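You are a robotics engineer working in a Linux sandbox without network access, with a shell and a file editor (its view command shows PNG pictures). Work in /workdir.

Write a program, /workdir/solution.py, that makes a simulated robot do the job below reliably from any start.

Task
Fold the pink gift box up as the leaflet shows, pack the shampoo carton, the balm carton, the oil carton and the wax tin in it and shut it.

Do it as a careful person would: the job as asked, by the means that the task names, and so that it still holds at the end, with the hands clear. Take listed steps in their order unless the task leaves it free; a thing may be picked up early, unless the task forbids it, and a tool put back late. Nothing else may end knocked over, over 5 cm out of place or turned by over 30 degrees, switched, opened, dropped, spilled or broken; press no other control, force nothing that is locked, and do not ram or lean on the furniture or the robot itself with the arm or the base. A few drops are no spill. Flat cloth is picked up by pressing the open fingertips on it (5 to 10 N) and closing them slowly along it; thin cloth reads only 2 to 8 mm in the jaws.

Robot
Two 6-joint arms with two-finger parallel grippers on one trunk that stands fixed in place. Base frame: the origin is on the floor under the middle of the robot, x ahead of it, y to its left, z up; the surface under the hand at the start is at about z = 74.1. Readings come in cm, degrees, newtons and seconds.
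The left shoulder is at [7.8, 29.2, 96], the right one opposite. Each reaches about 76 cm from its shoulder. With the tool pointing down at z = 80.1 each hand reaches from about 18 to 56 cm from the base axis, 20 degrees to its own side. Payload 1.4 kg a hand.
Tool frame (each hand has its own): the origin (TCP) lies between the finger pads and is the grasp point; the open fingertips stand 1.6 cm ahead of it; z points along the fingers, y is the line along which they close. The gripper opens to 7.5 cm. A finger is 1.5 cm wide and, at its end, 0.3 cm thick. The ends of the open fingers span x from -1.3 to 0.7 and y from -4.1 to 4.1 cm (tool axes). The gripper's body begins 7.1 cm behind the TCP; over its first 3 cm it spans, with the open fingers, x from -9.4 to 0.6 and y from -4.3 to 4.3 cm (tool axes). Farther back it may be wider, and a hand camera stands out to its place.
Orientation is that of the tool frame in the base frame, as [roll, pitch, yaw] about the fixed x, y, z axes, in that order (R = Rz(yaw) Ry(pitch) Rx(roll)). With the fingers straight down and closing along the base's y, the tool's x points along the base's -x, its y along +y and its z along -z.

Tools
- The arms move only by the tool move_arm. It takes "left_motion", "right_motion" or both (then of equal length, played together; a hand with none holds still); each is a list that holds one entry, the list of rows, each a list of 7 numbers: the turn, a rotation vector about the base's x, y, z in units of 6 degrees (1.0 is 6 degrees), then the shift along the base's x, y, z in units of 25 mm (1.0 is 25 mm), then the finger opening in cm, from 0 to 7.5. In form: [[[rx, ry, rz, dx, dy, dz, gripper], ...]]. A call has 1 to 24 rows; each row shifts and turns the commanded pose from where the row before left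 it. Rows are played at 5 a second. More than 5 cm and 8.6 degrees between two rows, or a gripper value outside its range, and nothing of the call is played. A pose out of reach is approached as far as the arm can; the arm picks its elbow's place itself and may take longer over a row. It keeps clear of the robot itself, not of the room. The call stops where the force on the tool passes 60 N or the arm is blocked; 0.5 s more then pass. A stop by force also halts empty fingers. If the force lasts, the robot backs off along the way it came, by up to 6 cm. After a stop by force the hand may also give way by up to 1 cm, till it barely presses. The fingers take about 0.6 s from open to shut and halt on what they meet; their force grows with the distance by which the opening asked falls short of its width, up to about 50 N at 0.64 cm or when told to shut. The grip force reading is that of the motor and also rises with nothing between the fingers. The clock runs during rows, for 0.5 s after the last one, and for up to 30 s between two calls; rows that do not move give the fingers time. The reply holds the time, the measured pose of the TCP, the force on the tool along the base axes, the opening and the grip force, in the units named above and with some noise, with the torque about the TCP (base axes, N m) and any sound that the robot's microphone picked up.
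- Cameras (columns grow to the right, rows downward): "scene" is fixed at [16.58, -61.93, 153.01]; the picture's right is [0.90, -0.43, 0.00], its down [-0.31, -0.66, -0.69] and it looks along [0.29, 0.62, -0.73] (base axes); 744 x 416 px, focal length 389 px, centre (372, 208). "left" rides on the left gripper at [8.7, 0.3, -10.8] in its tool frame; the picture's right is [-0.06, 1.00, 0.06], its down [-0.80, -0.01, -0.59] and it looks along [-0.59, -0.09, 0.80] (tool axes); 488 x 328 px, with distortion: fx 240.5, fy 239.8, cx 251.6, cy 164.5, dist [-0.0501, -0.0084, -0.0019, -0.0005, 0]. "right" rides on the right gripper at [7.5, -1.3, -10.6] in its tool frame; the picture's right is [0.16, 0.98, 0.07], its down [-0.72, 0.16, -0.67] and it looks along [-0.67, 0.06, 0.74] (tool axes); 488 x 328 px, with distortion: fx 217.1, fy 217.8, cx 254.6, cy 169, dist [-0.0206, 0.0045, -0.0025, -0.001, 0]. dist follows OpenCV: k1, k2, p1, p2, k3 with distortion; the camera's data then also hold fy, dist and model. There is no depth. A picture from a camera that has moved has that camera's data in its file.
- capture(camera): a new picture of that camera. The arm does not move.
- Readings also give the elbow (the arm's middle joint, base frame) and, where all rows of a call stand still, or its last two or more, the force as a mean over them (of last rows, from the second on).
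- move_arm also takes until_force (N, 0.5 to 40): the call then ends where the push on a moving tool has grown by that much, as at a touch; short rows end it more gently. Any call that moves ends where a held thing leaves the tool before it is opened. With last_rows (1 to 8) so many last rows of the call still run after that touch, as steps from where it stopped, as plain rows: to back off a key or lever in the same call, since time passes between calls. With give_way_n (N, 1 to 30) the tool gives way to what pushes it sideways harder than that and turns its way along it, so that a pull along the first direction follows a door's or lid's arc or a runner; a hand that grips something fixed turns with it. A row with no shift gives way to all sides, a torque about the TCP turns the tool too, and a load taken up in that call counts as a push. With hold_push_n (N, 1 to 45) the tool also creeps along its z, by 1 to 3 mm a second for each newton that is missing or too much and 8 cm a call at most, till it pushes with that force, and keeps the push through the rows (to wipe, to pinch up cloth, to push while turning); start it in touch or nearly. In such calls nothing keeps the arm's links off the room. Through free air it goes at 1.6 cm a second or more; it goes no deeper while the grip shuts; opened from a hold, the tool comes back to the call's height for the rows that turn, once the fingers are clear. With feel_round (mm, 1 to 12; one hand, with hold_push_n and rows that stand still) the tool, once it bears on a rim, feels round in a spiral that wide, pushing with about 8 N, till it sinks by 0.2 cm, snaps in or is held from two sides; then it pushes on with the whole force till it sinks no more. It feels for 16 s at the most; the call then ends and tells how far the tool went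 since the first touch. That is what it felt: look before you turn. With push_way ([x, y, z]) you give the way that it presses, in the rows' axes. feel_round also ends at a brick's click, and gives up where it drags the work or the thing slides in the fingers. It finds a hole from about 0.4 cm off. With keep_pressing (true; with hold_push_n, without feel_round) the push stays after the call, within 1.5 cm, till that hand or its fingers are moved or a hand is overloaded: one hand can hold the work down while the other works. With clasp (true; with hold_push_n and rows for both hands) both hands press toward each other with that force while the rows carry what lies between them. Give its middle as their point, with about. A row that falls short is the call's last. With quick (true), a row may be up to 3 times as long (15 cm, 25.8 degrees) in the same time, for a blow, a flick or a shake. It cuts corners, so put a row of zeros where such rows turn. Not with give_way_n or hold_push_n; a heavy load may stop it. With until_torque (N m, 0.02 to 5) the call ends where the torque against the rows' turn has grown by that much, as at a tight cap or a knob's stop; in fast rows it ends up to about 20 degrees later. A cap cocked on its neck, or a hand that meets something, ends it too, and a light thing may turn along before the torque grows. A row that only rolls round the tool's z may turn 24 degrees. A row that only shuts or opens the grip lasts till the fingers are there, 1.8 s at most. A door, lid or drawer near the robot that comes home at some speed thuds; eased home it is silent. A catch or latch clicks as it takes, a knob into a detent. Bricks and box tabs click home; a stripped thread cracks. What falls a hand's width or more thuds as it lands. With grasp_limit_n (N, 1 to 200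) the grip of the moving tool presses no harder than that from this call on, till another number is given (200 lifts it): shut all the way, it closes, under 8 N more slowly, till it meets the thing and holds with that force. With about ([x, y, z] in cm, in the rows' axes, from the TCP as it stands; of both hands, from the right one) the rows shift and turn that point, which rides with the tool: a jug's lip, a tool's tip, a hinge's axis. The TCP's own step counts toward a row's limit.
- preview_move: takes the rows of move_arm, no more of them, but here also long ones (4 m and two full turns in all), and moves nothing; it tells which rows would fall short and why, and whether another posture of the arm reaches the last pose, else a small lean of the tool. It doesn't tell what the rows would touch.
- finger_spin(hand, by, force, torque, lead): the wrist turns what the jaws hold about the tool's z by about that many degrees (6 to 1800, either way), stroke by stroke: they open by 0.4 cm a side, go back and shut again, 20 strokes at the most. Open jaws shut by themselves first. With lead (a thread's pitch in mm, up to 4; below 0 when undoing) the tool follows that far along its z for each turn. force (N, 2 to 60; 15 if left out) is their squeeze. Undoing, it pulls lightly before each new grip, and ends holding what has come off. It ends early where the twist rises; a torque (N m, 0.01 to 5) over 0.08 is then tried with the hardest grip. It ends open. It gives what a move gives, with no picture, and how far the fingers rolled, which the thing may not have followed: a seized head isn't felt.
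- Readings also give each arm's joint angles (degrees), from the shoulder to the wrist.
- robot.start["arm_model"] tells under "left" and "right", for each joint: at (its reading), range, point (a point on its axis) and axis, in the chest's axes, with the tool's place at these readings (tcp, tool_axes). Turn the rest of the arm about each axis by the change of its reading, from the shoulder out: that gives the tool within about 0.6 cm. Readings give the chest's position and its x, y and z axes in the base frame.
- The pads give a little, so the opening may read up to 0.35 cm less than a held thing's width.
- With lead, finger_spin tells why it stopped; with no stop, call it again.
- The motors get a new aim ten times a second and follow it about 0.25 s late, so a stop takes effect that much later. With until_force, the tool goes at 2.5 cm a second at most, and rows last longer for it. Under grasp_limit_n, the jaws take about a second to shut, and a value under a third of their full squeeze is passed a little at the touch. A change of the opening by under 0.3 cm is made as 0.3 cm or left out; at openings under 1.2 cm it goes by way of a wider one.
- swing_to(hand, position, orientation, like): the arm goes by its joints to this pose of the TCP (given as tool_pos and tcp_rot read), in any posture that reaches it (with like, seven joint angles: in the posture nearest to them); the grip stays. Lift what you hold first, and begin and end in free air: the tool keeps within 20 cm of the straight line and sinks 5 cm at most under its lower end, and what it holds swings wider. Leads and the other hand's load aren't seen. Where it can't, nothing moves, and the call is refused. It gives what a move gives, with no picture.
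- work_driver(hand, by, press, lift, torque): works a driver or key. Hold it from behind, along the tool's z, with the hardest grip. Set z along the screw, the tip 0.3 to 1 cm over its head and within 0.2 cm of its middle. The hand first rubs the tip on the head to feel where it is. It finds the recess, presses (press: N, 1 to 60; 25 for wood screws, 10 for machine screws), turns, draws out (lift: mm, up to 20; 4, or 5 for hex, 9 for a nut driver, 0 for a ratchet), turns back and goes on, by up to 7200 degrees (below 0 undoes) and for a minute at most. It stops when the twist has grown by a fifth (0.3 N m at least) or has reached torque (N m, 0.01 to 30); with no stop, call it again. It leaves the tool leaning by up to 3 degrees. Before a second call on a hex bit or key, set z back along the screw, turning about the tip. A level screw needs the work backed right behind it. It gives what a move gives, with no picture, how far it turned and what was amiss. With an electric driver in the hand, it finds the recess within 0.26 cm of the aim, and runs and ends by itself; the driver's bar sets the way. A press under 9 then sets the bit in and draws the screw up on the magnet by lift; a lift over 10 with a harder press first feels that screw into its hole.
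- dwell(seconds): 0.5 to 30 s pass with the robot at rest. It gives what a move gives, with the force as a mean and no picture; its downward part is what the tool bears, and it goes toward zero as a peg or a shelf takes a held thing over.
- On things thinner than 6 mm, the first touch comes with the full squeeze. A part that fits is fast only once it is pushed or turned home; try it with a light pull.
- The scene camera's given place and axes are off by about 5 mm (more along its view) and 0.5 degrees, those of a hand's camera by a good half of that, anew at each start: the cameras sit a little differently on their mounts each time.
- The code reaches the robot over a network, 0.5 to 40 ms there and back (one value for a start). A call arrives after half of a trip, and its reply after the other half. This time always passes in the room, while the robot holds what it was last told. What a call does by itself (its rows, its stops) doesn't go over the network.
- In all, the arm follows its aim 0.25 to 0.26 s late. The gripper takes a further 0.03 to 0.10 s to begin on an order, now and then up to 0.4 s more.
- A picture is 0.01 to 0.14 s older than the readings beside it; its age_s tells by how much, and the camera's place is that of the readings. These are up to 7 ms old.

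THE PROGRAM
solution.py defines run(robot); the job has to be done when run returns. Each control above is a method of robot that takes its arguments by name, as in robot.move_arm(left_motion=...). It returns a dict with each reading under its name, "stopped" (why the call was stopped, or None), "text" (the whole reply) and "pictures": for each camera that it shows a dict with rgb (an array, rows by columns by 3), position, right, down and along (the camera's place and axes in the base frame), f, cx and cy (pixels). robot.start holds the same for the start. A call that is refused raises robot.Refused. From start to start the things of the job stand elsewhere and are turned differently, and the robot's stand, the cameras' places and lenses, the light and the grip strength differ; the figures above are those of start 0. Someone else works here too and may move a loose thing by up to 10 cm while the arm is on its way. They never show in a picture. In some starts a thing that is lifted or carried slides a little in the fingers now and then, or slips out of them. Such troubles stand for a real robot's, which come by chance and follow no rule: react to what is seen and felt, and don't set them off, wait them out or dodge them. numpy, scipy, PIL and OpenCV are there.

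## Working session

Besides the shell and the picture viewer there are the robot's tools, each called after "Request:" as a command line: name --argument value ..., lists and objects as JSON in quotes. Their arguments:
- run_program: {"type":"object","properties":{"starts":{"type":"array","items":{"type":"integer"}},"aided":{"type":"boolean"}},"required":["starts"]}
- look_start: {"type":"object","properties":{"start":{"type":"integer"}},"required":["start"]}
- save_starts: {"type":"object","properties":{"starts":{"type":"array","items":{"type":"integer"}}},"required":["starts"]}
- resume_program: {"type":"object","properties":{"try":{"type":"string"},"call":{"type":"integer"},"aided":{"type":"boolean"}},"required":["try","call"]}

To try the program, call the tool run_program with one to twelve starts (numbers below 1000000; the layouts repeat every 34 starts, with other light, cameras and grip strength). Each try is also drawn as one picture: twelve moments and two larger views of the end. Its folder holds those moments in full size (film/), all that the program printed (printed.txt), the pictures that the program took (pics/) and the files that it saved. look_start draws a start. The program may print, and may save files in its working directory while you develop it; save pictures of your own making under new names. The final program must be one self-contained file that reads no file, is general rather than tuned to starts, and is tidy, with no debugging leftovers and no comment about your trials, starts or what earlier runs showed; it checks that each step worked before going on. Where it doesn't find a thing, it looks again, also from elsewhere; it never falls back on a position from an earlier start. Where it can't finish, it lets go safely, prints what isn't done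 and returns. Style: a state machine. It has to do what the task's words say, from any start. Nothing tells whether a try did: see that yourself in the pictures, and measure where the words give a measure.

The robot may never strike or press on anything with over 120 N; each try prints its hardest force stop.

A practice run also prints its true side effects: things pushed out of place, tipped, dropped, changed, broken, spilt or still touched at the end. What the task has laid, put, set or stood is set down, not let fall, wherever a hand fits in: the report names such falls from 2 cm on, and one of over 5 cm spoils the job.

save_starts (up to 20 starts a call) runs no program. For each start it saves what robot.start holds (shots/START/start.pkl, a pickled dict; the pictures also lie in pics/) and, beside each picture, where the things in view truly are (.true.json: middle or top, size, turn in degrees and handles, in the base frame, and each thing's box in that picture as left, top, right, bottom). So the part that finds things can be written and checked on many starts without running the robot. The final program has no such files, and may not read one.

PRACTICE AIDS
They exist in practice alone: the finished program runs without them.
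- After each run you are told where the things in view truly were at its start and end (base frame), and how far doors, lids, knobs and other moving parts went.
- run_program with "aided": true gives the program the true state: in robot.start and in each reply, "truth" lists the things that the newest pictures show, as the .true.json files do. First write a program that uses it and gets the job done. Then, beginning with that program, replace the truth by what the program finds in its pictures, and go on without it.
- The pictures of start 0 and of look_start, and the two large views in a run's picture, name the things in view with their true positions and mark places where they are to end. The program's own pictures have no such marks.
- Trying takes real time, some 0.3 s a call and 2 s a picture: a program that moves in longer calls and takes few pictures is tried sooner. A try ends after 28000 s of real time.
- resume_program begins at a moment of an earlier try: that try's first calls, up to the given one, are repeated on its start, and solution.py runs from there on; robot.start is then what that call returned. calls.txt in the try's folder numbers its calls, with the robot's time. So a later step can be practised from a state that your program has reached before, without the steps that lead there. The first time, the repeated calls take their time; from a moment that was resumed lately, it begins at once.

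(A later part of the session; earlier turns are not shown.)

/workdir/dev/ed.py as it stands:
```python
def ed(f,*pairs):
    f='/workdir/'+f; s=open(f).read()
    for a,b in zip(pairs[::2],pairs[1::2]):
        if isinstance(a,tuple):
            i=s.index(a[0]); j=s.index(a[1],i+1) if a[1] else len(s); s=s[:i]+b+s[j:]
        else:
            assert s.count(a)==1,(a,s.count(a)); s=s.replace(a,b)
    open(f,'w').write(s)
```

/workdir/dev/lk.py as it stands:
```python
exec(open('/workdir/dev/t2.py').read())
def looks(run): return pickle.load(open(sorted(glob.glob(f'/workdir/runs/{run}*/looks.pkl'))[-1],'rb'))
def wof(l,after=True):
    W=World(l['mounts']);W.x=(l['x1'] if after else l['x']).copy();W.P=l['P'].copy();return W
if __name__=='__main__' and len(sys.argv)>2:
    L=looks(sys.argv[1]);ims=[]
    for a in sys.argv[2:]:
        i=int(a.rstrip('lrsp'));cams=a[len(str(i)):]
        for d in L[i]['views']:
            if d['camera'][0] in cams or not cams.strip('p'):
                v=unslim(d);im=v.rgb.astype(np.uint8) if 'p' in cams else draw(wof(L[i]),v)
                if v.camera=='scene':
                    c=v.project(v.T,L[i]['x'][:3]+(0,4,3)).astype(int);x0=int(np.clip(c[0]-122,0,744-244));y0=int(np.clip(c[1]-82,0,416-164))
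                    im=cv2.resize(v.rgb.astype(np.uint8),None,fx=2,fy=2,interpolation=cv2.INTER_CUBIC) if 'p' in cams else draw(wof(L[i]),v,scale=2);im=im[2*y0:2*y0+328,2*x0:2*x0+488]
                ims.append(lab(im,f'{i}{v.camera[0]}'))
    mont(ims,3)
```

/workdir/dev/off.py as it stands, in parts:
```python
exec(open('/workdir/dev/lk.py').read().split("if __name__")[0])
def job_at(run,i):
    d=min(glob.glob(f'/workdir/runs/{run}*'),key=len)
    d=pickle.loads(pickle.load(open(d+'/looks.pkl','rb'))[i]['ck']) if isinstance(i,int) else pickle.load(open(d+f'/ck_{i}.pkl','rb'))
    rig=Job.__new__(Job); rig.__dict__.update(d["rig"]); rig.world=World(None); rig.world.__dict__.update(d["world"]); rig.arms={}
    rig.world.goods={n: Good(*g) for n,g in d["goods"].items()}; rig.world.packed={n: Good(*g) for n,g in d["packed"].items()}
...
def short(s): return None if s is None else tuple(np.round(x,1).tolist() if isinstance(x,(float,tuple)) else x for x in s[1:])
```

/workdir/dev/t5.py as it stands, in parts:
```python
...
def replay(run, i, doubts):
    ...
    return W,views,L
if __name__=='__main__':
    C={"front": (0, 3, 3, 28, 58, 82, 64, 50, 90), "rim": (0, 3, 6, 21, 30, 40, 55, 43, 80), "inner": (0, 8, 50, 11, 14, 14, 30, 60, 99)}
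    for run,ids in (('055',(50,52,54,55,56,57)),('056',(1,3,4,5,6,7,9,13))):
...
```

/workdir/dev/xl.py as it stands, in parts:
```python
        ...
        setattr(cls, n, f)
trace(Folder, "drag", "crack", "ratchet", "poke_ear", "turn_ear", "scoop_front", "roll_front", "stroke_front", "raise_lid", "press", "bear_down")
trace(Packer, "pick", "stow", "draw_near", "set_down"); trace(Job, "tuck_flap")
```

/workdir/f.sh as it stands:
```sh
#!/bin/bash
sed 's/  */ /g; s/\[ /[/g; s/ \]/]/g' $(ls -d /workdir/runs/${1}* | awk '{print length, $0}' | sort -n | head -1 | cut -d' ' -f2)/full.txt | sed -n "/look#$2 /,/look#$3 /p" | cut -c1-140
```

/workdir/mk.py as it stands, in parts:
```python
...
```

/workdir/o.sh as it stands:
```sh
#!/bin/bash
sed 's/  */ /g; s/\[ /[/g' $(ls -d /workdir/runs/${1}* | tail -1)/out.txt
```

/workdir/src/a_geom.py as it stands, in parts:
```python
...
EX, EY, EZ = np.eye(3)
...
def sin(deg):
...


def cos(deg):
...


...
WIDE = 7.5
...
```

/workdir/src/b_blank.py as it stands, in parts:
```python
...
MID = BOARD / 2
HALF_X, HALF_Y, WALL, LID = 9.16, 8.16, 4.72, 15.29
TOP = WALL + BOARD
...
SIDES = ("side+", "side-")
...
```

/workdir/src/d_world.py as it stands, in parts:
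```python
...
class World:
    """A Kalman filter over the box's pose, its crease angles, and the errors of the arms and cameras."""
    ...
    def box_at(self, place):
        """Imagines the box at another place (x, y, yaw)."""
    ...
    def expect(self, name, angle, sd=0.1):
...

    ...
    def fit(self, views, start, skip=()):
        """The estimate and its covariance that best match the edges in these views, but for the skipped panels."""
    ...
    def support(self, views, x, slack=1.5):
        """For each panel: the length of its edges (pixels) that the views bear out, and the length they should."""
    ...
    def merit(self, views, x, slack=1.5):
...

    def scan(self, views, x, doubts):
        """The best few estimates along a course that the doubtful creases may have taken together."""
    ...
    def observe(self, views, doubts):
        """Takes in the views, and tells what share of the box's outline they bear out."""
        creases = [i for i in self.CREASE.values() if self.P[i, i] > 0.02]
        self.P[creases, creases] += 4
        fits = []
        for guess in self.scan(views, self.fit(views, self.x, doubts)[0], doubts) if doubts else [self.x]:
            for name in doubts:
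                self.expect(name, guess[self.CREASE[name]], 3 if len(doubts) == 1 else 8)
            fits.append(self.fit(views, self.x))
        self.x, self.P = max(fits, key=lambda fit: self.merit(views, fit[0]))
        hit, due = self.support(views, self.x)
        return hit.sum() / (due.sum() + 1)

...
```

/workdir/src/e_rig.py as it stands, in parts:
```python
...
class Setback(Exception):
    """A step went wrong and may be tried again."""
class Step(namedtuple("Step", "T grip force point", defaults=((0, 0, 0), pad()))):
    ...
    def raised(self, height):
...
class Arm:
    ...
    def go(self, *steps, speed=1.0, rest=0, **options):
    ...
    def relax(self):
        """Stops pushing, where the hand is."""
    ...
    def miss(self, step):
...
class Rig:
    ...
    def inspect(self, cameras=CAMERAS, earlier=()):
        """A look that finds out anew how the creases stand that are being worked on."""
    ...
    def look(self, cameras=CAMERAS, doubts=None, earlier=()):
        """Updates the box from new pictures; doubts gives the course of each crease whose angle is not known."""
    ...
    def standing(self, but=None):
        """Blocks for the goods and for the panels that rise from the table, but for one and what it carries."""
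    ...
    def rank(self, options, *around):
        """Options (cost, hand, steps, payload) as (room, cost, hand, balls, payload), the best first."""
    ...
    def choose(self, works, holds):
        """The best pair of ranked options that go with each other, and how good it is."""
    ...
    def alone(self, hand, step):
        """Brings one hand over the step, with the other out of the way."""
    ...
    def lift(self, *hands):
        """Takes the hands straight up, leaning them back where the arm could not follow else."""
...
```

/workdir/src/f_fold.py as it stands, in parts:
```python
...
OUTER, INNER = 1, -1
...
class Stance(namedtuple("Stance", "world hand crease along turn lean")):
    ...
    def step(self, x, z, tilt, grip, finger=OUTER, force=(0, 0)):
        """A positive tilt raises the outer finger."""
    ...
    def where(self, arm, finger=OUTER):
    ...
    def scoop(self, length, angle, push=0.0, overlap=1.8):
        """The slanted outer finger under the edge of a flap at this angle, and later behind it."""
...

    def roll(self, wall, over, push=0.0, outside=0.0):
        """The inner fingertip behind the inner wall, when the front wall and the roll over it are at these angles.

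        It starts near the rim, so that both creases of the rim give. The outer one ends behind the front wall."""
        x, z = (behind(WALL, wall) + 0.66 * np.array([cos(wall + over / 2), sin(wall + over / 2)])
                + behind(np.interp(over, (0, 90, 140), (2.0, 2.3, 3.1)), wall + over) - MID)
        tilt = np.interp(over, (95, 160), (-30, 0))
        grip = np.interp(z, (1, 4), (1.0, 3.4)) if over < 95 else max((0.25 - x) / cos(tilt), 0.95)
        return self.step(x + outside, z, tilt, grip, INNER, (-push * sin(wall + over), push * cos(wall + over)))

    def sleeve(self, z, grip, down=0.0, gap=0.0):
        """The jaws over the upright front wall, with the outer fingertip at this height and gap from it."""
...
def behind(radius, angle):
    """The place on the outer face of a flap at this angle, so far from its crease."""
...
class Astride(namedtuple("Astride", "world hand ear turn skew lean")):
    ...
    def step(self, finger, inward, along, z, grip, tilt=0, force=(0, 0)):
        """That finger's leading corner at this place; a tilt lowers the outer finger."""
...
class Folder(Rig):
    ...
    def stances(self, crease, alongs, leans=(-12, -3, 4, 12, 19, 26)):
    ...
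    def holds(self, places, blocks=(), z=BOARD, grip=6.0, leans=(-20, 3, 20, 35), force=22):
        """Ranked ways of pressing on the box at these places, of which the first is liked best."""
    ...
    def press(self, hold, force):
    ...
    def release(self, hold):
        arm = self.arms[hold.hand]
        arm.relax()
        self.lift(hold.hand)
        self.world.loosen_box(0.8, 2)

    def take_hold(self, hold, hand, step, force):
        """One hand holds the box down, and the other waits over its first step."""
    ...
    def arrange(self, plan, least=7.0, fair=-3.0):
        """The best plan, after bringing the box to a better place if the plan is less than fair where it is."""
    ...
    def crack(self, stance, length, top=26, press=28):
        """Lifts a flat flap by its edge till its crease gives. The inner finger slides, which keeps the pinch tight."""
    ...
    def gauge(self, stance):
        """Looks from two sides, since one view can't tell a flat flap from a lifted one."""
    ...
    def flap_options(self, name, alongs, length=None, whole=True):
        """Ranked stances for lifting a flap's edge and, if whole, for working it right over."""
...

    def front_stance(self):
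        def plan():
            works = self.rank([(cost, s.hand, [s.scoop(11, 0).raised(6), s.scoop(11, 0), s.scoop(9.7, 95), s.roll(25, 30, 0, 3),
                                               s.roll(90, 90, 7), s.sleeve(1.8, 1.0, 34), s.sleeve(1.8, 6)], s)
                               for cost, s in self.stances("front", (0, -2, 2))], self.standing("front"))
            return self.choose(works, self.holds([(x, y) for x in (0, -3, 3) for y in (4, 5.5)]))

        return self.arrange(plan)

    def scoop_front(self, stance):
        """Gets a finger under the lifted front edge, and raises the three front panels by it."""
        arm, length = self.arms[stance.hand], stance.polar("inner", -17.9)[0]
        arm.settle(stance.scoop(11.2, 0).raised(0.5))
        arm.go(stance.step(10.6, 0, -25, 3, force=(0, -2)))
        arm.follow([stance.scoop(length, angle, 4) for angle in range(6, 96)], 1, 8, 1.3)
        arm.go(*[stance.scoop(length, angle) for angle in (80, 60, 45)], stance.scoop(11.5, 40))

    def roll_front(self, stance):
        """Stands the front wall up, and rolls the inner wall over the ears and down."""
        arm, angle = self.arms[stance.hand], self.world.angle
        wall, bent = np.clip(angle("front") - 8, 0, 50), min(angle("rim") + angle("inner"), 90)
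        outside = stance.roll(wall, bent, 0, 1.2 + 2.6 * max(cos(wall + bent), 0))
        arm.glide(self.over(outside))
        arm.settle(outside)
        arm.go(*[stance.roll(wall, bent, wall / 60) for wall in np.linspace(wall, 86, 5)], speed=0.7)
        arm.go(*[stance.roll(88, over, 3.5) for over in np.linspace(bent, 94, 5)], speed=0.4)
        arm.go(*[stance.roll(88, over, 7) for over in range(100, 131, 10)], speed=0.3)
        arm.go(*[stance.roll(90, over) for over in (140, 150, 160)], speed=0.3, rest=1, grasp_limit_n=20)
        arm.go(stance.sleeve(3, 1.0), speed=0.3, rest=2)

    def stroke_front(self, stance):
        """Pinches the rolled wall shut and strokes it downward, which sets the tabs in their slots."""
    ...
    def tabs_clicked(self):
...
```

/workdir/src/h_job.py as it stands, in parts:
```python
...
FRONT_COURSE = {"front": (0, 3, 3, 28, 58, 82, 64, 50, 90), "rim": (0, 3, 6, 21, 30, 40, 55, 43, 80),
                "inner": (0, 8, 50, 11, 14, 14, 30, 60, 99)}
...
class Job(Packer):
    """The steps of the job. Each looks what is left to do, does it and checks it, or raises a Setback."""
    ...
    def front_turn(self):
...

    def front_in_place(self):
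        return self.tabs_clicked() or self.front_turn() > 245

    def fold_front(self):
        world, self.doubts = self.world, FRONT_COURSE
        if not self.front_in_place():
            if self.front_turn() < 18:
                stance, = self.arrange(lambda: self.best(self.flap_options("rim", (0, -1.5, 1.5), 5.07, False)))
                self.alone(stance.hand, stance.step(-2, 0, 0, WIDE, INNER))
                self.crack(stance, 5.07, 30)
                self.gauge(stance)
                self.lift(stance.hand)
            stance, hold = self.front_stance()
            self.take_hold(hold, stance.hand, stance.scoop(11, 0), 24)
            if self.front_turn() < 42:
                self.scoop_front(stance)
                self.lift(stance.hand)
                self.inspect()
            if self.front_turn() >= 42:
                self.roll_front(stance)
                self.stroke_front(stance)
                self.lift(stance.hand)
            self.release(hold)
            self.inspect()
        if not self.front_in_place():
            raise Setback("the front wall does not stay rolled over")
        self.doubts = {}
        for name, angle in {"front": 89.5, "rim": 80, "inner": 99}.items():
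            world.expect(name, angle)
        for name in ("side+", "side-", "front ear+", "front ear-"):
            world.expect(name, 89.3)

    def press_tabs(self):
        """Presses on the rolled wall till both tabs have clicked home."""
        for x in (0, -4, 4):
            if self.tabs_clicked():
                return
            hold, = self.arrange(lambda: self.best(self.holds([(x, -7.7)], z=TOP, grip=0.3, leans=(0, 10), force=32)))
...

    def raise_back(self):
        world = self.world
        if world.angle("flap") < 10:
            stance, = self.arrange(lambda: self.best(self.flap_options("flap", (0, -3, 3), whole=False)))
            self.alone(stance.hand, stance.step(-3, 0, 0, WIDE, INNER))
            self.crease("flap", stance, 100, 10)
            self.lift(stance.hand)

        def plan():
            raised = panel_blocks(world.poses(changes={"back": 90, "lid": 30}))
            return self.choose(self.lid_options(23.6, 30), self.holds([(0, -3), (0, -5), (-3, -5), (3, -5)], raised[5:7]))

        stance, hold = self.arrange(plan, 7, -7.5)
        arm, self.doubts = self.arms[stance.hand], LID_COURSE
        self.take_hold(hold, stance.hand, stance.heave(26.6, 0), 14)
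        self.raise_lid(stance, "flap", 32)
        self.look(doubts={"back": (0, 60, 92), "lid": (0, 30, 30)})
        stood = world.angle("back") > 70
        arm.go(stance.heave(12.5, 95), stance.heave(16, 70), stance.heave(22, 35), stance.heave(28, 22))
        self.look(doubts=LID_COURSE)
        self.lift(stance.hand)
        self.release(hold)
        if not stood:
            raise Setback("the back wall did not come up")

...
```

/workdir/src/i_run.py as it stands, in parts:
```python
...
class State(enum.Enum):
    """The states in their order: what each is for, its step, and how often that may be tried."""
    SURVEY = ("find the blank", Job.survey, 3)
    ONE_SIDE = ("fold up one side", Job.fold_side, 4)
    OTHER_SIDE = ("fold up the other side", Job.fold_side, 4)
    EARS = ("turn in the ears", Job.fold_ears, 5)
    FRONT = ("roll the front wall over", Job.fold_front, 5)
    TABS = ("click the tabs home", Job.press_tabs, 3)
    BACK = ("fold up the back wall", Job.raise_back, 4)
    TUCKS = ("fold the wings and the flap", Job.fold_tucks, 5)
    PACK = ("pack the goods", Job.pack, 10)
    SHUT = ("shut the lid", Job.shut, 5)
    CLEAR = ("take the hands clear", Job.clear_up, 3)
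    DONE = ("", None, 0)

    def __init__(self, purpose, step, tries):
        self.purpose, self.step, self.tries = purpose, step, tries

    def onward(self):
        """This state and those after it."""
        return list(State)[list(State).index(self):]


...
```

Request:
resume_program --try "055_start14" --call 410 --aided true

```text
start 14: the program ran to its end; ended at 748 s after 149 calls; force stops 0; side effects: care box inner is still touched; picture: runs/057_start14/film.png
truly, at the start (base frame, cm): pink gift box middle [39.6, -3.4, 74.2], turned -9.0 degrees; shampoo carton middle [37.3, -35.5, 75.2], turned -90.0 degrees; pink gift box inside top [39.6, -3.3, 74.4], turned -9.0 degrees; balm carton middle [54.0, 34.3, 75.1], turned 18.0 degrees; oil carton middle [52.1, -31.5, 75.1], turned -6.0 degrees; wax tin middle [44.3, 46.0, 75.2], turned -179.0 degrees; pink gift box left lid wing middle [32.6, 18.8, 74.2], turned to 0.0 degrees (shut 90.0, open 0.0); pink gift box lid middle [42.9, 16.8, 74.2], turned to 0.0 degrees (shut 90.0, open 0.0); pink gift box left back ear middle [29.9, 8.8, 74.2], turned to 0.0 degrees (shut 90.0, open 0.0); pink gift box lid flap middle [44.4, 26.3, 74.2], turned to 0.0 degrees (shut 90.0, open 0.0); pink gift box back wall middle [41.3, 7.0, 74.2], turned to -0.0 degrees (shut 90.0, open 0.0); pink gift box left front ear middle [26.5, -12.2, 74.2], turned to -0.0 degrees (shut 90.0, open 0.0); pink gift box wall top middle [37.5, -16.5, 74.2], turned to -0.0 degrees (shut 90.0, open 0.0); pink gift box right lid wing middle [53.3, 15.5, 74.2], turned to 0.0 degrees (shut 90.0, open 0.0); pink gift box front wall middle [37.9, -13.8, 74.2], turned to -0.0 degrees (shut 90.0, open 0.0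); pink gift box inner wall middle [37.0, -19.1, 74.2], turned to 0.0 degrees (shut 90.0, open 0.0)
truly, at the end (base frame, cm): pink gift box middle [38.9, -4.1, 74.2], turned 0.0 degrees; shampoo carton middle [37.3, -35.5, 75.2], turned -90.0 degrees; pink gift box inside top [38.9, -3.9, 74.4], turned 0.0 degrees; balm carton middle [54.0, 34.3, 75.1], turned 18.0 degrees; oil carton middle [52.1, -31.5, 75.1], turned -6.0 degrees; wax tin middle [44.3, 46.0, 75.2], turned -179.0 degrees; pink gift box inner wall middle [38.8, -13.0, 80.1], turned to 26.7 degrees (shut 90.0, open 0.0); pink gift box wall top middle [38.8, -14.9, 78.3], turned to 60.5 degrees (shut 90.0, open 0.0); pink gift box right front ear middle [45.4, -11.8, 77.0], turned to 93.5 degrees (shut 90.0, open 0.0); pink gift box front wall middle [38.8, -13.7, 76.1], turned to 53.4 degrees (shut 90.0, open 0.0); pink gift box left front ear middle [32.3, -11.8, 76.9], turned to 92.3 degrees (shut 90.0, open 0.0); pink gift box right side middle [48.3, -4.2, 76.6], turned to 82.3 degrees (shut 90.0, open 0.0); pink gift box left side middle [29.5, -4.0, 76.6], turned to 84.2 degrees (shut 90.0, open 0.0); pink gift box right back ear middle [45.8, 3.6, 76.9], turned to 92.7 degrees (shut 90.0, open 0.0); pink gift box left back ear middle [32.2, 3.7, 76.8], turned to 91.0 degrees (shut 90.0, open 0.0); pink gift box back wall middle [38.9, 6.4, 74.2], turned to -0.0 degrees (shut 90.0, open 0.0)
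truly, parts that move: pink gift box left lid wing turns from 90 (shut) to 0 (open) degrees: 0 at the start, 0 to 0.1 on the way, 0.1 at the end; pink gift box lid turns from 90 (shut) to 0 (open) degrees: 0 at the start, 0 to 0.1 on the way, 0 at the end; pink gift box left back ear turns from 90 (shut) to 0 (open) degrees: 0 at the start, 0 to 91.4 on the way, 91 at the end; pink gift box lid flap turns from 90 (shut) to 0 (open) degrees: 0 at the start, 0 to 0 on the way, 0 at the end; pink gift box back wall turns from 90 (shut) to 0 (open) degrees: -0 at the start, -0.1 to -0 on the way, -0 at the end; pink gift box left front ear turns from 90 (shut) to 0 (open) degrees: -0 at the start, -0 to 112.7 on the way, 92.3 at the end; pink gift box wall top turns from 90 (shut) to 0 (open) degrees: -0 at the start, -0 to 84.5 on the way, 60.5 at the end; pink gift box right lid wing turns from 90 (shut) to 0 (open) degrees: 0 at the start, 0 to 0.1 on the way, 0.1 at the end
```

```bash
cd /workdir && ./o.sh | cut -c1-160 | tail -70;  ./f.sh 057 3 4 | grep -v "^ l \["
```

```text
== fold_front
 crack right rim -1.5 90 12 5.1 30
 look#1 c428 rs 0.86 [-0.9 -1.6 0.1 -2.4] rim:0/0 front:2/0 inner:4/7
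 press left [-3.0, 5.5, 0.3] 300 35 6.0 24
 scoop_front right front 2 90 4
 look#3 c455 lrs 0.82 [-0.9 -1.6 0.1 -2.4] rim:10/14 front:33/32 inner:18/14
 roll_front right front 2 90 4
 stroke_front right front 2 90 4
 look#4 c477 lrs 0.86 [-0.9 -1.6 0.1 -2.4] rim:25/42 front:87/88 inner:42/22
SETBACK the front wall does not stay rolled over fold_front ['fold_front']
 cpu 28
== recover
 look#5 c488 lrs 0.87 [-0.9 -1.6 0.1 -2.4] rim:38/33 front:51/52 inner:64/18
 cpu 2
== fold_front
 look#6 c493 lrs 0.76 [-0.9 -1.6 0.1 -2.4] inner:64/18
 press left [-3.0, 5.5, 0.3] 300 35 6.0 24
 roll_front right front 2 90 4
 stroke_front right front 2 90 4
 look#7 c515 lrs 0.79 [-0.9 -1.6 0.1 -2.3] rim:83/47 front:85/85 inner:95/22
CK fold_front c515 t=703 be-=91 fe-=92 rim=47 front=85 inner=22 s-=84 be+=93 fe+=94 s+=82 box=39.5,-4.8,1,t0
 cpu 31
== press_tabs
 look#8 c519 r 0.51 [-0.9 -1.6 0.1 -2.3] rim:80/42 front:89/73 inner:99/20 s-:89/84 s+:89/82
 press right [0.0, -7.7, 5.0] 90 0 0.3 14
 look#9 c531 lrs 0.72 [-0.9 -1.6 0.1 -2.3] rim:80/55 front:89/76 inner:99/21 s-:89/84 s+:89/82
 look#10 c533 r 0.50 [-0.3 -1.9 0.1 -0.4] rim:80/54 front:89/64 inner:99/21 s-:89/84 s+:89/82
 press right [-4.0, -7.7, 5.0] 90 0 0.3 14
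 look#11 c545 lrs 0.67 [-0.7 -1.6 0.1 -1.2] rim:80/62 front:89/56 inner:99/28 s-:89/84 s+:89/82
 look#12 c547 r 0.42 [-1.1 -1.6 0.1 -2.2] rim:80/57 front:89/56 inner:99/26 s-:89/84 s+:89/82
 press right [4.0, -7.7, 5.0] 90 0 0.3 14
 look#13 c559 lrs 0.63 [-0.8 -1.6 0.1 -2.2] rim:80/60 front:89/53 inner:99/27 s-:89/84 s+:89/82
SETBACK the tabs have not clicked home press_tabs ['press_tabs']
 cpu 1
END call 559 t=748 be-=91 fe-=92 rim=60 front=53 inner=27 s-=84 be+=93 fe+=94 s+=82 box=38.9,-4.1,0,t0
 look#3 c455 lrs 0.82 [-0.9 -1.6 0.1 -2.4] rim:10/14 front:33/32 inner:18/14
 roll_front right front 2 90 4
 r [1.8 -17. 8.3] m [-0.2 0.1 -0.1] F [2 -1 -1] g3.3/0 
 r [1.9 -16.9 3.7] m [-0.1 0.2 -0.2] F [1 0 0] g3.3/0 
 r [1.9 -17. 3.6] m [-0.1 0.1 -0.3] F [1 -1 0] g3.3/0 
 r [1.8 -17. 3.7] m [-0.2 0.1 -0.3] F [3 -1 -1] g3.3/0 
 r [2. -8.2 7.] m [0. -0.5 -0.4] F [3 3 1] g3.3/0 rim=17 front=83
 r [2.2 -5.8 6.] m [0.2 -0.3 0.6] F [2 1 -8] g3.3/2 fe-=106 rim=43 front=92 inner=28 fe+=103
 r [2.3 -5.8 5.4] m [0.3 -0.5 2.] F [1 -1 -11] g3.3/2 fe-=104 rim=51 inner=36
 r [2.2 -5.6 5.3] m [0.2 0.7 3.2] F [3 1 -9] g2.0/0 fe-=101 inner=38
 r [2.3 -7.4 5.5] m [0.3 0.9 2.5] F [0 -1 -7] g1.0/0 fe-=96 rim=54 front=90 inner=32 fe+=100
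 stroke_front right front 2 90 4
 r [2.2 -8.8 5.3] m [0.2 0.1 3.5] F [2 2 -13] g2.8/0 fe-=102 front=92 inner=36 fe+=102
 r [2.3 -7.4 5.3] m [0.3 0.9 3.1] F [-1 -1 -10] g1.4/8 s+=84
 r [2.2 -7.5 5.] m [0.2 0.8 3.2] F [1 -1 -30] g1.4/8 rim=56 inner=34
 r [2. -7.5 4.5] m [0. 0.8 2.7] F [2 1 -34] g1.4/11 rim=59 inner=32
 r [2.1 -7.5 4.5] m [0.1 0.8 2.7] F [1 0 -40] g1.3/11 rim=61 inner=30
 r [2.3 -6.9 6.] m [0.2 0. 1.5] F [-3 0 -3] g0.0/0 fe-=92 rim=49 front=86 inner=24 fe+=94 s+=82
 r [2.2 -10.5 7.] m [0.2 -1.6 1.] F [2 2 0] g6.8/0 fe-=102 front=91 fe+=98
 r [2.2 -7.8 7.8] m [0.1 -0.7 0.3] F [0 1 0] g6.8/0 fe-=92 rim=42 front=88 inner=22 fe+=94
 look#4 c477 lrs 0.86 [-0.9 -1.6 0.1 -2.4] rim:25/42 front:87/88 inner:42/22
```

```bash
cd /workdir && cat > dev/t6.py <<'EOF'
exec(open('/workdir/dev/t5.py').read().split("if __name__=='__main__':\n    C")[0])
C={"front": (0, 3, 3, 28, 58, 82, 64, 50, 90), "rim": (0, 3, 6, 21, 30, 40, 55, 43, 80), "inner": (0, 8, 50, 11, 14, 14, 30, 60, 99)}
ims=[]
for run,i in (('057',5),('057',6),('057',7),('056',5)):
    W,views,L=replay(run,i,C); m=W.merit(views,W.x)
    for n in C: W.expect(n,L['ang'][n],3)
    x,_=W.fit(views,W.x); print('  chosen %.0f truth %.0f'%(m,W.merit(views,x)),[round(x[W.CREASE[n]]) for n in C])
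EOF
./mk.py; python3 dev/t6.py
```

```text
057 5 0.87 {'front': (51, 52), 'rim': (38, 33), 'inner': (64, 18)} 1.5s
  chosen 842 truth 819 [52, 33, 18]
057 6 0.85 {'front': (54, 52), 'rim': (32, 33), 'inner': (16, 18)} 1.3s
  chosen 764 truth 808 [52, 34, 19]
057 7 0.79 {'front': (85, 85), 'rim': (83, 47), 'inner': (95, 22)} 1.3s
  chosen 684 truth 770 [85, 45, 22]
056 5 0.85 {'front': (61, 58), 'rim': (55, 36), 'inner': (41, 12)} 1.7s
  chosen 809 truth 823 [59, 38, 12]
```

```bash
cd /workdir && cat > /tmp/e.py <<'EOF'
exec(open('dev/ed.py').read())
ed('src/d_world.py', ('        fits = []\n        for guess','        hit, due = self.support(views, self.x)\n        return'), '''        best, fits = self.fit(views, self.x, doubts), []
        for first in range(len(doubts)):
            for guess in self.scan(views, best[0], dict(list(doubts.items())[first:])):
                for name in doubts:
                    self.expect(name, guess[self.CREASE[name]], 3 if len(doubts) == 1 else 8)
                fits.append(self.fit(views, self.x))
            best = max(fits, key=lambda fit: self.merit(views, fit[0]))
        self.x, self.P = best
''')
ed('src/f_fold.py',
('    def roll(self, wall','        tilt = np.interp(over, (95'), '''    def roll(self, wall, over, push=0.0, outside=0.0):
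        """The fingertips behind the inner wall and the front wall, when that and the roll over it are at these angles."""
        x, z = behind(WALL, wall) + 0.66 * np.array([cos(wall + over / 2), sin(wall + over / 2)]) + behind(3.1, wall + over) - MID
''',
'max((0.25 - x) / cos(tilt), 0.95)', 'max((behind(3, wall)[0] - x) / cos(tilt), 0.95)',
'np.interp(z, (1, 4), (1.0, 3.4))', 'np.interp(z, (1, 5), (1.0, 4.2))',
'''        arm.go(*[stance.roll(88, over, 3.5) for over in np.linspace(bent, 94, 5)], speed=0.4)
        arm.go(*[stance.roll(88, over, 7) for over in range(100, 131, 10)], speed=0.3)
''','''        arm.go(*[stance.roll(np.interp(over, (50, 90), (86, 77)), over, 3) for over in np.linspace(bent, 94, 5)], speed=0.5)
        arm.go(*[stance.roll(60 + over / 6, over, 7) for over in range(100, 131, 10)], speed=0.3)
''')
ed('src/h_job.py', ('    def front_in_place','    def raise_back'), '''    def fold_front(self):
        world, self.doubts = self.world, FRONT_COURSE
        if not self.tabs_clicked():
            if self.front_turn() < 18:
                stance, = self.arrange(lambda: self.best(self.flap_options("rim", (0, -1.5, 1.5), 5.07, False)))
                self.alone(stance.hand, stance.step(-2, 0, 0, WIDE, INNER))
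                self.crack(stance, 5.07, 30)
                self.gauge(stance)
                self.lift(stance.hand)
            stance, hold = self.front_stance()
            self.take_hold(hold, stance.hand, stance.scoop(11, 0), 24)
            if self.front_turn() < 42:
                self.scoop_front(stance)
                self.lift(stance.hand)
            self.inspect()
            if self.front_turn() < 42:
                raise Setback("the front wall did not come up")
            self.roll_front(stance)
            self.stroke_front(stance)
            self.lift(stance.hand)
            self.release(hold)
            self.inspect()
        for x in (0, -4, 4):
            if not self.tabs_clicked() and self.front_turn() > 245:
                self.press_tabs(x)
        if not self.tabs_clicked():
            raise Setback("the tabs have not clicked home")
        self.doubts = {}
        for name, angle in {"front": 89.5, "rim": 80, "inner": 99}.items():
            world.expect(name, angle)
        for name in (*SIDES, "front ear+", "front ear-"):
            world.expect(name, 89.3)

''')
ed('src/f_fold.py', '''        arm.relax()
        arm.go(stance.sleeve(max(stance.where(arm)[1], 1.8), 6.8, gap=0.6), speed=0.5, grasp_limit_n=200)
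''','''        shut = 0.5 < arm.width < 1.3 and stance.where(arm)[1] < 3.5
        arm.relax()
        arm.go(stance.sleeve(max(stance.where(arm)[1], 1.8), 6.8, gap=0.6), speed=0.5, grasp_limit_n=200)
        if not shut:
            raise Setback("the front wall did not roll over")

    def press_tabs(self, x):
        """Presses on the rolled wall from above, ever harder, till the tabs click."""
        hold, = self.arrange(lambda: self.best(self.holds([(x, -7.7)], z=TOP, grip=0.3, leans=(0, 10), force=32)))
        self.alone(hold.hand, hold.step())
        self.look([hold.hand])
        self.press(hold, 14)
        for force in (22, 30, 38):
            if not self.tabs_clicked() and self.arms[hold.hand].miss(hold.step())[2] > -0.7:
                self.arms[hold.hand].go(hold.step(-force * EZ), speed=0.3, rest=2)
        self.release(hold)
        self.inspect()
''')
ed('src/i_run.py','''    FRONT = ("roll the front wall over", Job.fold_front, 5)
    TABS = ("click the tabs home", Job.press_tabs, 3)
''','''    FRONT = ("roll the front wall over and click its tabs home", Job.fold_front, 6)
''')
EOF
python3 /tmp/e.py && ./mk.py && python3 dev/t6.py && sed -i 's/"stroke_front", /"stroke_front", "press_tabs", /' dev/xl.py && ./mk.py x1 055 fold_ears
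```

```text
057 5 0.86 {'front': (51, 52), 'rim': (35, 33), 'inner': (93, 18)} 3.3s
  chosen 849 truth 818 [52, 33, 18]
057 6 0.83 {'front': (53, 52), 'rim': (34, 33), 'inner': (20, 18)} 2.8s
  chosen 767 truth 814 [52, 34, 19]
057 7 0.85 {'front': (85, 85), 'rim': (40, 47), 'inner': (29, 22)} 2.7s
  chosen 750 truth 774 [85, 46, 23]
056 5 0.85 {'front': (61, 58), 'rim': (55, 36), 'inner': (41, 12)} 3.5s
  chosen 809 truth 823 [59, 38, 12]
055_start14 call 410
```

Request:
resume_program --try "055_start14" --call 410 --aided true

```text
start 14: the program ran to its end; ended at 705 s after 105 calls; force stops 0; side effects: none; picture: runs/058_start14/film.png
truly, at the start (base frame, cm): pink gift box middle [39.6, -3.4, 74.2], turned -9.0 degrees; shampoo carton middle [37.3, -35.5, 75.2], turned -90.0 degrees; pink gift box inside top [39.6, -3.3, 74.4], turned -9.0 degrees; balm carton middle [54.0, 34.3, 75.1], turned 18.0 degrees; oil carton middle [52.1, -31.5, 75.1], turned -6.0 degrees; wax tin middle [44.3, 46.0, 75.2], turned -179.0 degrees; pink gift box left lid wing middle [32.6, 18.8, 74.2], turned to 0.0 degrees (shut 90.0, open 0.0); pink gift box lid middle [42.9, 16.8, 74.2], turned to 0.0 degrees (shut 90.0, open 0.0); pink gift box left back ear middle [29.9, 8.8, 74.2], turned to 0.0 degrees (shut 90.0, open 0.0); pink gift box lid flap middle [44.4, 26.3, 74.2], turned to 0.0 degrees (shut 90.0, open 0.0); pink gift box back wall middle [41.3, 7.0, 74.2], turned to -0.0 degrees (shut 90.0, open 0.0); pink gift box left front ear middle [26.5, -12.2, 74.2], turned to -0.0 degrees (shut 90.0, open 0.0); pink gift box wall top middle [37.5, -16.5, 74.2], turned to -0.0 degrees (shut 90.0, open 0.0); pink gift box right lid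 wing middle [53.3, 15.5, 74.2], turned to 0.0 degrees (shut 90.0, open 0.0); pink gift box front wall middle [37.9, -13.8, 74.2], turned to -0.0 degrees (shut 90.0, open 0.0); pink gift box inner wall middle [37.0, -19.1, 74.2], turned to 0.0 degrees (shut 90.0, open 0.0)
truly, at the end (base frame, cm): pink gift box middle [39.8, -5.3, 74.2], turned 2.0 degrees; shampoo carton middle [37.3, -35.5, 75.2], turned -90.0 degrees; pink gift box inside top [39.8, -5.2, 74.4], turned 2.0 degrees; balm carton middle [54.0, 34.3, 75.1], turned 18.0 degrees; oil carton middle [52.1, -31.5, 75.1], turned -6.0 degrees; wax tin middle [44.3, 46.0, 75.2], turned -179.0 degrees; pink gift box inner wall middle [40.2, -14.4, 79.6], turned to 71.1 degrees (shut 90.0, open 0.0); pink gift box left back ear middle [32.8, 2.2, 76.8], turned to 91.1 degrees (shut 90.0, open 0.0); pink gift box wall top middle [40.2, -16.4, 78.3], turned to 31.4 degrees (shut 90.0, open 0.0); pink gift box right front ear middle [46.7, -13.0, 77.0], turned to 87.7 degrees (shut 90.0, open 0.0); pink gift box front wall middle [40.2, -14.9, 76.1], turned to 52.1 degrees (shut 90.0, open 0.0); pink gift box back wall middle [39.4, 5.2, 74.2], turned to 0.0 degrees (shut 90.0, open 0.0); pink gift box left side middle [30.4, -5.7, 76.6], turned to 84.2 degrees (shut 90.0, open 0.0); pink gift box left front ear middle [33.6, -13.5, 76.9], turned to 88.1 degrees (shut 90.0, open 0.0); pink gift box right back ear middle [46.4, 2.6, 76.9], turned to 92.9 degrees (shut 90.0, open 0.0); pink gift box right side middle [49.3, -5.0, 76.6], turned to 82.3 degrees (shut 90.0, open 0.0)
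truly, parts that move: pink gift box left lid wing turns from 90 (shut) to 0 (open) degrees: 0 at the start, 0 to 0.1 on the way, 0.1 at the end; pink gift box lid turns from 90 (shut) to 0 (open) degrees: 0 at the start, 0 to 0.1 on the way, -0 at the end; pink gift box left back ear turns from 90 (shut) to 0 (open) degrees: 0 at the start, 0 to 91.4 on the way, 91.1 at the end; pink gift box lid flap turns from 90 (shut) to 0 (open) degrees: 0 at the start, 0 to 0 on the way, 0 at the end; pink gift box back wall turns from 90 (shut) to 0 (open) degrees: -0 at the start, -0.1 to 1.8 on the way, 0 at the end; pink gift box left front ear turns from 90 (shut) to 0 (open) degrees: -0 at the start, -0 to 93.4 on the way, 88.1 at the end; pink gift box wall top turns from 90 (shut) to 0 (open) degrees: -0 at the start, -0 to 59.1 on the way, 31.4 at the end; pink gift box right lid wing turns from 90 (shut) to 0 (open) degrees: 0 at the start, 0 to 0.1 on the way, 0.1 at the end
```

```bash
cd /workdir && ./o.sh | cut -c1-160 | tail -70;  ./f.sh 058 3 4 | grep -v "^ l \[" | tail -n +7
```

```text
== fold_front
 crack right rim -1.5 90 12 5.1 30
 look#1 c428 rs 0.87 [-0.9 -1.7 0.1 -2.4] rim:-9/0 front:2/0 inner:15/6
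 look#2 c434 lrs 0.88 [-0.9 -1.6 0.1 -2.5] rim:-9/0 inner:12/6
 press left [-3.0, 5.5, 0.3] 300 35 6.0 24
 scoop_front right front 2 90 4
 look#3 c456 lrs 0.82 [-0.9 -1.5 0.1 -2.5] rim:18/17 front:32/30 inner:10/13
 roll_front right front 2 90 4
 stroke_front right front 2 90 4
SETBACK the front wall did not roll over stroke_front ['fold_front', 'f', 'stroke_front']
 cpu 28
== recover
 look#4 c483 lrs 0.85 [-0.9 -1.6 0.1 -2.1] rim:26/29 front:52/52 inner:72/65 fe+:94/88
 cpu 4
== fold_front
 look#5 c488 lrs 0.83 [-0.9 -1.6 0.1 -2.2] fe+:94/88
 press left [-3.0, 5.5, 0.3] 300 35 6.0 24
 look#6 c493 lrs 0.81 [-0.9 -1.6 0.1 -2.4] rim:42/29 front:51/52 inner:50/65 fe+:94/88
 roll_front right front 2 90 4
 stroke_front right front 2 90 4
 look#7 c515 lrs 0.80 [-0.9 -1.6 0.1 -2.3] fe-:93/88 rim:45/31 front:53/52 inner:58/71 fe+:94/88
SETBACK the tabs have not clicked home fold_front ['fold_front']
 cpu 36
END call 515 t=705 be-=91 fe-=88 rim=31 front=52 inner=71 s-=84 be+=93 fe+=88 s+=82 box=39.8,-5.3,2,t0
 r [2.1 -7.6 8.1] m [0.1 -0.3 -0.3] F [0 1 2] g4.2/0 rim=22 front=81 inner=16
 r [2.4 -5.4 7.] m [0.4 0.4 1.1] F [-2 -1 -6] g4.2/2 rim=35 front=91 inner=26
 r [2.4 -5.6 5.2] m [0.4 -0.1 1.6] F [3 -2 -10] g3.3/4 fe-=89 rim=53 front=84 inner=47 fe+=89
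 r [2.2 -6. 4.5] m [0.2 0.3 2.4] F [5 3 -7] g2.5/14 fe-=92 rim=44 front=90 inner=74 fe+=92 s+=84
 r [2.3 -8.1 4.4] m [0.3 0.2 1.4] F [2 0 -3] g2.0/16 fe-=89 rim=40 front=88 inner=88 fe+=89
 stroke_front right front 2 90 4
 r [2.3 -8.8 4.4] m [0.3 0.1 2.6] F [2 2 -6] g2.8/0 fe-=93 rim=44 front=91 inner=82 fe+=93
 r [2.4 -8. 4.3] m [0.4 0.3 2.1] F [-1 -1 -6] g2.1/8 fe-=90 front=88 inner=87 s-=85 fe+=90
 r [2.3 -7.8 3.8] m [0.3 0.5 2.] F [1 1 -24] g1.8/14 inner=99
 r [2.2 -8. 3.3] m [0.2 0.3 1.5] F [1 1 -30] g1.5/8 fe-=92 rim=49 front=91 inner=106 fe+=92 s+=86
 r [2.1 -8.2 2.3] m [0.1 0.1 0.5] F [1 1 -27] g1.3/8 rim=57 inner=111 s-=87
 r [1.9 -7.9 0.8] m [-0.2 -0.2 -1.5] F [-1 -1 6] g0.9/9 back=2 fe-=90 inner=121 fe+=90 s+=88 box=39.7,-6.1,1,t2
 r [2.2 -9.5 2.2] m [0.2 -0.6 0.4] F [-1 1 0] g6.8/0 back=0 rim=29 front=74 inner=65 s-=84 fe+=88 s+=82 box=39.7,-6.1,1,t0
SETBACK the front wall did not roll over stroke_front ['fold_front', 'f', 'stroke_front']
 cpu 28
== recover
 r [2.2 -6.5 2.4] m [0. -0.4 0.3] F [1 0 1] g6.8/1 front=70
 r [2.6 -6.6 2.9] m [0.4 -0. 0.5] F [-2 0 1] g7.5/0 front=56
 r [2.9 -6.7 8.2] m [0.3 -0.1 0.7] F [-2 -1 2] g7.5/0 front=52
 r [-6.7 -27.9 17.5] m [-0.3 0.6 0.1] F [-1 -1 -1] g7.5/0 
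 look#4 c483 lrs 0.85 [-0.9 -1.6 0.1 -2.1] rim:26/29 front:52/52 inner:72/65 fe+:94/88
```

```bash
cd /workdir && ./f.sh 058 6 7 | grep -v "^ l \[" | tail -n +6; ./o.sh 035 | cut -c1-150 | head -30
```

```text
 r [1.9 -10.6 6.2] m [-0.1 0.1 -0.1] F [0 1 -1] g4.2/0 
 r [1.6 -5.6 5.2] m [-0.4 -0.6 -0.5] F [1 1 -1] g4.2/0 rim=33 front=83 inner=71
 r [1.7 -6. 5.3] m [-0.3 -0.2 -0.6] F [0 0 -2] g4.2/0 front=78 inner=74
 r [1.9 -6.3 3.5] m [-0.1 -0.7 -0.2] F [2 -2 -4] g3.4/2 rim=38 front=86 inner=104 s-=88 s+=88
 r [1.7 -6.3 2.9] m [-0.3 0.1 0.8] F [5 2 -2] g2.0/2 rim=40 front=88 inner=113 fe+=90
 r [1.7 -8.3 2.8] m [-0.3 0. -0.2] F [4 1 1] g1.2/17 rim=44 front=90 inner=124
 stroke_front right front 2 90 4
 r [2. -8.7 2.8] m [-0. 0.2 1.] F [1 1 -4] g2.8/0 front=88 inner=106
 r [2. -8.1 2.6] m [0. 0.2 0.4] F [1 0 0] g1.4/10 front=90 inner=122
 r [2. -8.2 2.4] m [0. 0.1 0.6] F [3 1 -19] g1.1/15 rim=51
 r [2. -8.1 2.3] m [0. 0.2 0.5] F [1 1 -25] g1.0/9 rim=56
 r [2. -8.3 0.2] m [-0. -0. -1.6] F [-1 -1 -21] g1.0/8 rim=58
 r [1.8 -7.8 0.3] m [-0.2 0. 0.2] F [3 1 4] g0.9/7 inner=120
 r [1.9 -9.8 1.8] m [-0.1 -0.9 -0.] F [-1 1 1] g6.8/0 fe-=88 rim=32 front=71 inner=71 s-=84 fe+=88 s+=82
 r [1.7 -6.9 8.7] m [-0.2 -0.5 0.2] F [0 0 1] g6.8/0 front=52
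 look#7 c515 lrs 0.80 [-0.9 -1.6 0.1 -2.3] fe-:93/88 rim:45/31 front:53/52 inner:58/71 fe+:94/88
 r [-0.2 -6.4 3.8] m [-0.2 -0.1 1.7] F [3 3 -8] g2.2/6 rim=62 front=85 inner=78
 r [-0.2 -8. 3.7] m [-0.2 0.3 0.7] F [2 1 -4] g1.3/15 front=88 inner=100
 r [-0.1 -8.6 3.5] m [-0.1 0.1 0.9] F [0 2 -4] g2.9/0 rim=64 front=84 inner=74
 r [0.1 -8.2 1.9] m [0.1 0.5 0.9] F [1 0 -3] g2.9/0 front=87 inner=87
CHECKPOINT deep call 511 t=683 be-=92 fe-=89 rim=64 front=87 inner=87 s-=89 be+=93 s+=89 fe+=89 box=37.3,-3.9,-11,t0
 r [0.2 -8.1 1.8] m [0.2 0.2 0.8] F [1 0 -4] g1.2/7 rim=70 front=90 inner=105
 r [0.2 -8.1 1.8] m [0.2 0.2 0.8] F [0 1 -5] g1.2/8 
 r [0.2 -8.2 1.8] m [0.2 0.1 0.8] F [1 0 -2] g0.9/35 inner=111
 r [0.2 -8.2 1.8] m [0.2 0.1 0.8] F [0 1 -3] g0.9/35 
 r [0.2 -8.3 1.5] m [0.2 0.4 0.5] F [1 0 -1] g3.8/0 rim=58 front=85 inner=82
 r [0.3 -6.3 1.3] m [0.3 1.1 0.5] F [1 -2 0] g3.0/22 rim=22 front=88 inner=126
 r [0.2 -6.7 1.1] m [0.2 0.7 0.3] F [1 0 0] g2.9/23 rim=18 front=90 inner=135
 r [0.1 -7. 1. ] m [0.1 0.4 0.2] F [1 1 0] g2.9/23 rim=28 inner=132
 r [0.3 -8.6 1.3] m [0.3 0.2 0.3] F [-1 -1 1] g3.9/6 front=83 inner=106
 r [-0.5 -6.2 5.6] m [-0.8 0.5 -3.9] F [2 -4 18] g4.1/17 back=12 rim=26 front=78 inner=101 box=37.1,-3.8,-11,t13
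 look#0 c526 lrs sup 0.23 [-0.6 -1.6 0.2 -2.1] back:0/12 fe-:94/89 rim:21/26 front:28/78 inner:11/101 fe+:93/89
END call 526 t=702 be-=92 back=12 fe-=89 rim=26 front=78 inner=101 s-=89 be+=93 s+=89 fe+=89 box=37.1,-3.8,-11,t13
```

```bash
cd /workdir && cat > /tmp/e.py <<'EOF'
exec(open('dev/ed.py').read())
ed('src/f_fold.py',
('    def front_stance','    def scoop_front'), '''    def front_stance(self):
        """How one hand rolls the front wall, while the other one holds the floor and at last presses on the rim."""
        def plan():
            works = self.rank([(cost, s.hand, [s.scoop(11, 0).raised(6), s.scoop(11, 0), s.scoop(9.7, 95), s.roll(25, 30, 0, 3),
                                               s.roll(90, 90, 7), s.sleeve(1.8, 1.0, 32), s.sleeve(1.8, 6)], s)
                               for cost, s in self.stances("front", (0, -3, 3))], self.standing("front"))
            holds, pinches = self.holds([(x, y) for x in (0, -3, 3) for y in (4, 5.5)]), []
            for score, s, hold in (self.choose([work], holds) for work in works[:8]):
                if s:
                    pinches.append((-score, s.hand, [s.sleeve(1.8, 1.0)], (s, hold)))
            rims = self.holds([(x, -7.7) for x in (-6.5, 6.5)], z=TOP + 0.2, grip=0.3, leans=(-20, 0, 20, 35), force=36)
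            return self.choose(self.rank(pinches), rims)

        (stance, hold), rim = self.arrange(plan, 7, -6.5)
        return stance, hold, rim

''')
EOF
python3 /tmp/e.py && ./mk.py && cat > dev/t7.py <<'EOF'
exec(open('/workdir/dev/off.py').read())
import time
j=job_at('055','fold_ears'); W=j.world
plans=[]; j.arrange=lambda plan,*a:(plans.append(plan),((0,0),0))[1]
j.front_stance(); plan=plans[0]
for place in [W.x[World.PLACE]]+[np.array([x,y,t]) for x in (36,41) for y in (-8,0,8,14) for t in (-20,0,20)]:
    with W.box_at(place):
        t=time.time(); r=plan()
        print(np.round(place),'%.1f'%r[0], *([short(r[1][0]),short(r[1][1]),short(r[2])] if r[1] else []),'%.1fs'%(time.time()-t))
EOF
python3 dev/t7.py
```

```text
[39. -8. -2.] -41.5 ('right', 'front', 3, 90, -3) ('left', [-3.0, 5.5, 0.3], 300, 35, 6.0) ('left', [-6.5, -7.7, 5.2], 60, -20, 0.3) 0.7s
[ 36  -8 -20] -37.2 ('right', 'front', 0, 90, -12) ('left', [-3.0, 5.5, 0.3], 300, 35, 6.0) ('left', [-6.5, -7.7, 5.2], 60, -20, 0.3) 0.7s
[36 -8  0] -41.5 ('right', 'front', 3, 90, -3) ('left', [-3.0, 5.5, 0.3], 300, 35, 6.0) ('left', [-6.5, -7.7, 5.2], 60, -20, 0.3) 0.7s
[36 -8 20] -72.0 ('right', 'front', 3, 90, 4) ('left', [-3.0, 5.5, 0.3], 180, 3, 6.0) ('left', [-6.5, -7.7, 5.2], 270, 20, 0.3) 0.7s
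[ 36   0 -20] -32.8 ('right', 'front', 3, 90, -12) ('left', [-3.0, 5.5, 0.3], 300, 35, 6.0) ('left', [-6.5, -7.7, 5.2], 270, -20, 0.3) 0.7s
[36  0  0] -36.3 ('right', 'front', 3, 90, -3) ('left', [-3.0, 5.5, 0.3], 300, 35, 6.0) ('left', [-6.5, -7.7, 5.2], 240, -20, 0.3) 0.7s
[36  0 20] -59.0 ('right', 'front', 3, 90, 4) ('left', [-3.0, 5.5, 0.3], 60, -20, 6.0) ('left', [-6.5, -7.7, 5.2], 180, -20, 0.3) 0.8s
[ 36   8 -20] -30.4 ('right', 'front', 3, 90, -12) ('left', [-3.0, 5.5, 0.3], 300, 35, 6.0) ('left', [-6.5, -7.7, 5.2], 90, -20, 0.3) 0.7s
[36  8  0] -41.0 ('right', 'front', 3, 90, 4) ('left', [-3.0, 5.5, 0.3], 300, 35, 6.0) ('left', [-6.5, -7.7, 5.2], 240, -20, 0.3) 0.7s
[36  8 20] -52.4 ('right', 'front', 3, 90, 4) ('left', [-3.0, 5.5, 0.3], 60, -20, 6.0) ('left', [-6.5, -7.7, 5.2], 60, -20, 0.3) 0.7s
[ 36  14 -20] -31.5 ('right', 'front', 3, 90, -12) ('left', [-3.0, 5.5, 0.3], 300, 35, 6.0) ('left', [-6.5, -7.7, 5.2], 90, -20, 0.3) 0.7s
[36 14  0] -45.9 ('right', 'front', 0, 90, 4) ('left', [-3.0, 5.5, 0.3], 300, 35, 6.0) ('left', [-6.5, -7.7, 5.2], 60, -20, 0.3) 0.7s
[36 14 20] -50.1 ('right', 'front', 3, 90, 12) ('left', [-3.0, 5.5, 0.3], 90, -20, 6.0) ('left', [-6.5, -7.7, 5.2], 60, -20, 0.3) 0.7s
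[ 41  -8 -20] -36.9 ('right', 'front', 0, 90, -12) ('left', [-3.0, 5.5, 0.3], 300, 35, 6.0) ('left', [-6.5, -7.7, 5.2], 60, -20, 0.3) 0.6s
[41 -8  0] -42.5 ('right', 'front', 3, 90, 4) ('left', [-3.0, 5.5, 0.3], 300, 35, 6.0) ('left', [-6.5, -7.7, 5.2], 60, -20, 0.3) 0.7s
[41 -8 20] -60.1 ('right', 'front', -3, 90, 19) ('left', [3.0, 5.5, 0.3], 30, -20, 6.0) ('left', [6.5, -7.7, 5.2], 270, 35, 0.3) 0.7s
[ 41   0 -20] -31.4 ('right', 'front', 0, 90, -12) ('left', [-3.0, 5.5, 0.3], 300, 35, 6.0) ('left', [-6.5, -7.7, 5.2], 90, -20, 0.3) 0.7s
[41  0  0] -41.9 ('right', 'front', 3, 90, 4) ('left', [-3.0, 5.5, 0.3], 300, 35, 6.0) ('left', [-6.5, -7.7, 5.2], 210, -20, 0.3) 0.7s
[41  0 20] -34.3 ('right', 'front', -3, 90, 19) ('left', [3.0, 5.5, 0.3], 30, -20, 6.0) ('left', [6.5, -7.7, 5.2], 60, -20, 0.3) 0.7s
[ 41   8 -20] -31.4 ('right', 'front', 0, 90, -12) ('left', [-3.0, 5.5, 0.3], 300, 35, 6.0) ('left', [-6.5, -7.7, 5.2], 90, -20, 0.3) 0.7s
[41  8  0] -43.5 ('right', 'front', 3, 90, 12) ('left', [-3.0, 5.5, 0.3], 300, 35, 6.0) ('left', [-6.5, -7.7, 5.2], 60, -20, 0.3) 0.7s
[41  8 20] -43.1 ('right', 'front', -3, 90, 19) ('left', [3.0, 5.5, 0.3], 240, 35, 6.0) ('left', [6.5, -7.7, 5.2], 240, 35, 0.3) 0.7s
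[ 41  14 -20] -37.7 ('right', 'front', -3, -90, -3) ('left', [3.0, 5.5, 0.3], 0, 3, 6.0) ('left', [6.5, -7.7, 5.2], 60, -20, 0.3) 0.6s
[41 14  0] -46.2 ('right', 'front', 0, 90, 12) ('left', [-3.0, 5.5, 0.3], 300, 35, 6.0) ('left', [-6.5, -7.7, 5.2], 90, -20, 0.3) 0.7s
[41 14 20] -32.4 ('right', 'front', -3, 90, 26) ('left', [3.0, 5.5, 0.3], 0, -20, 6.0) ('left', [6.5, -7.7, 5.2], 240, 35, 0.3) 0.6s
```

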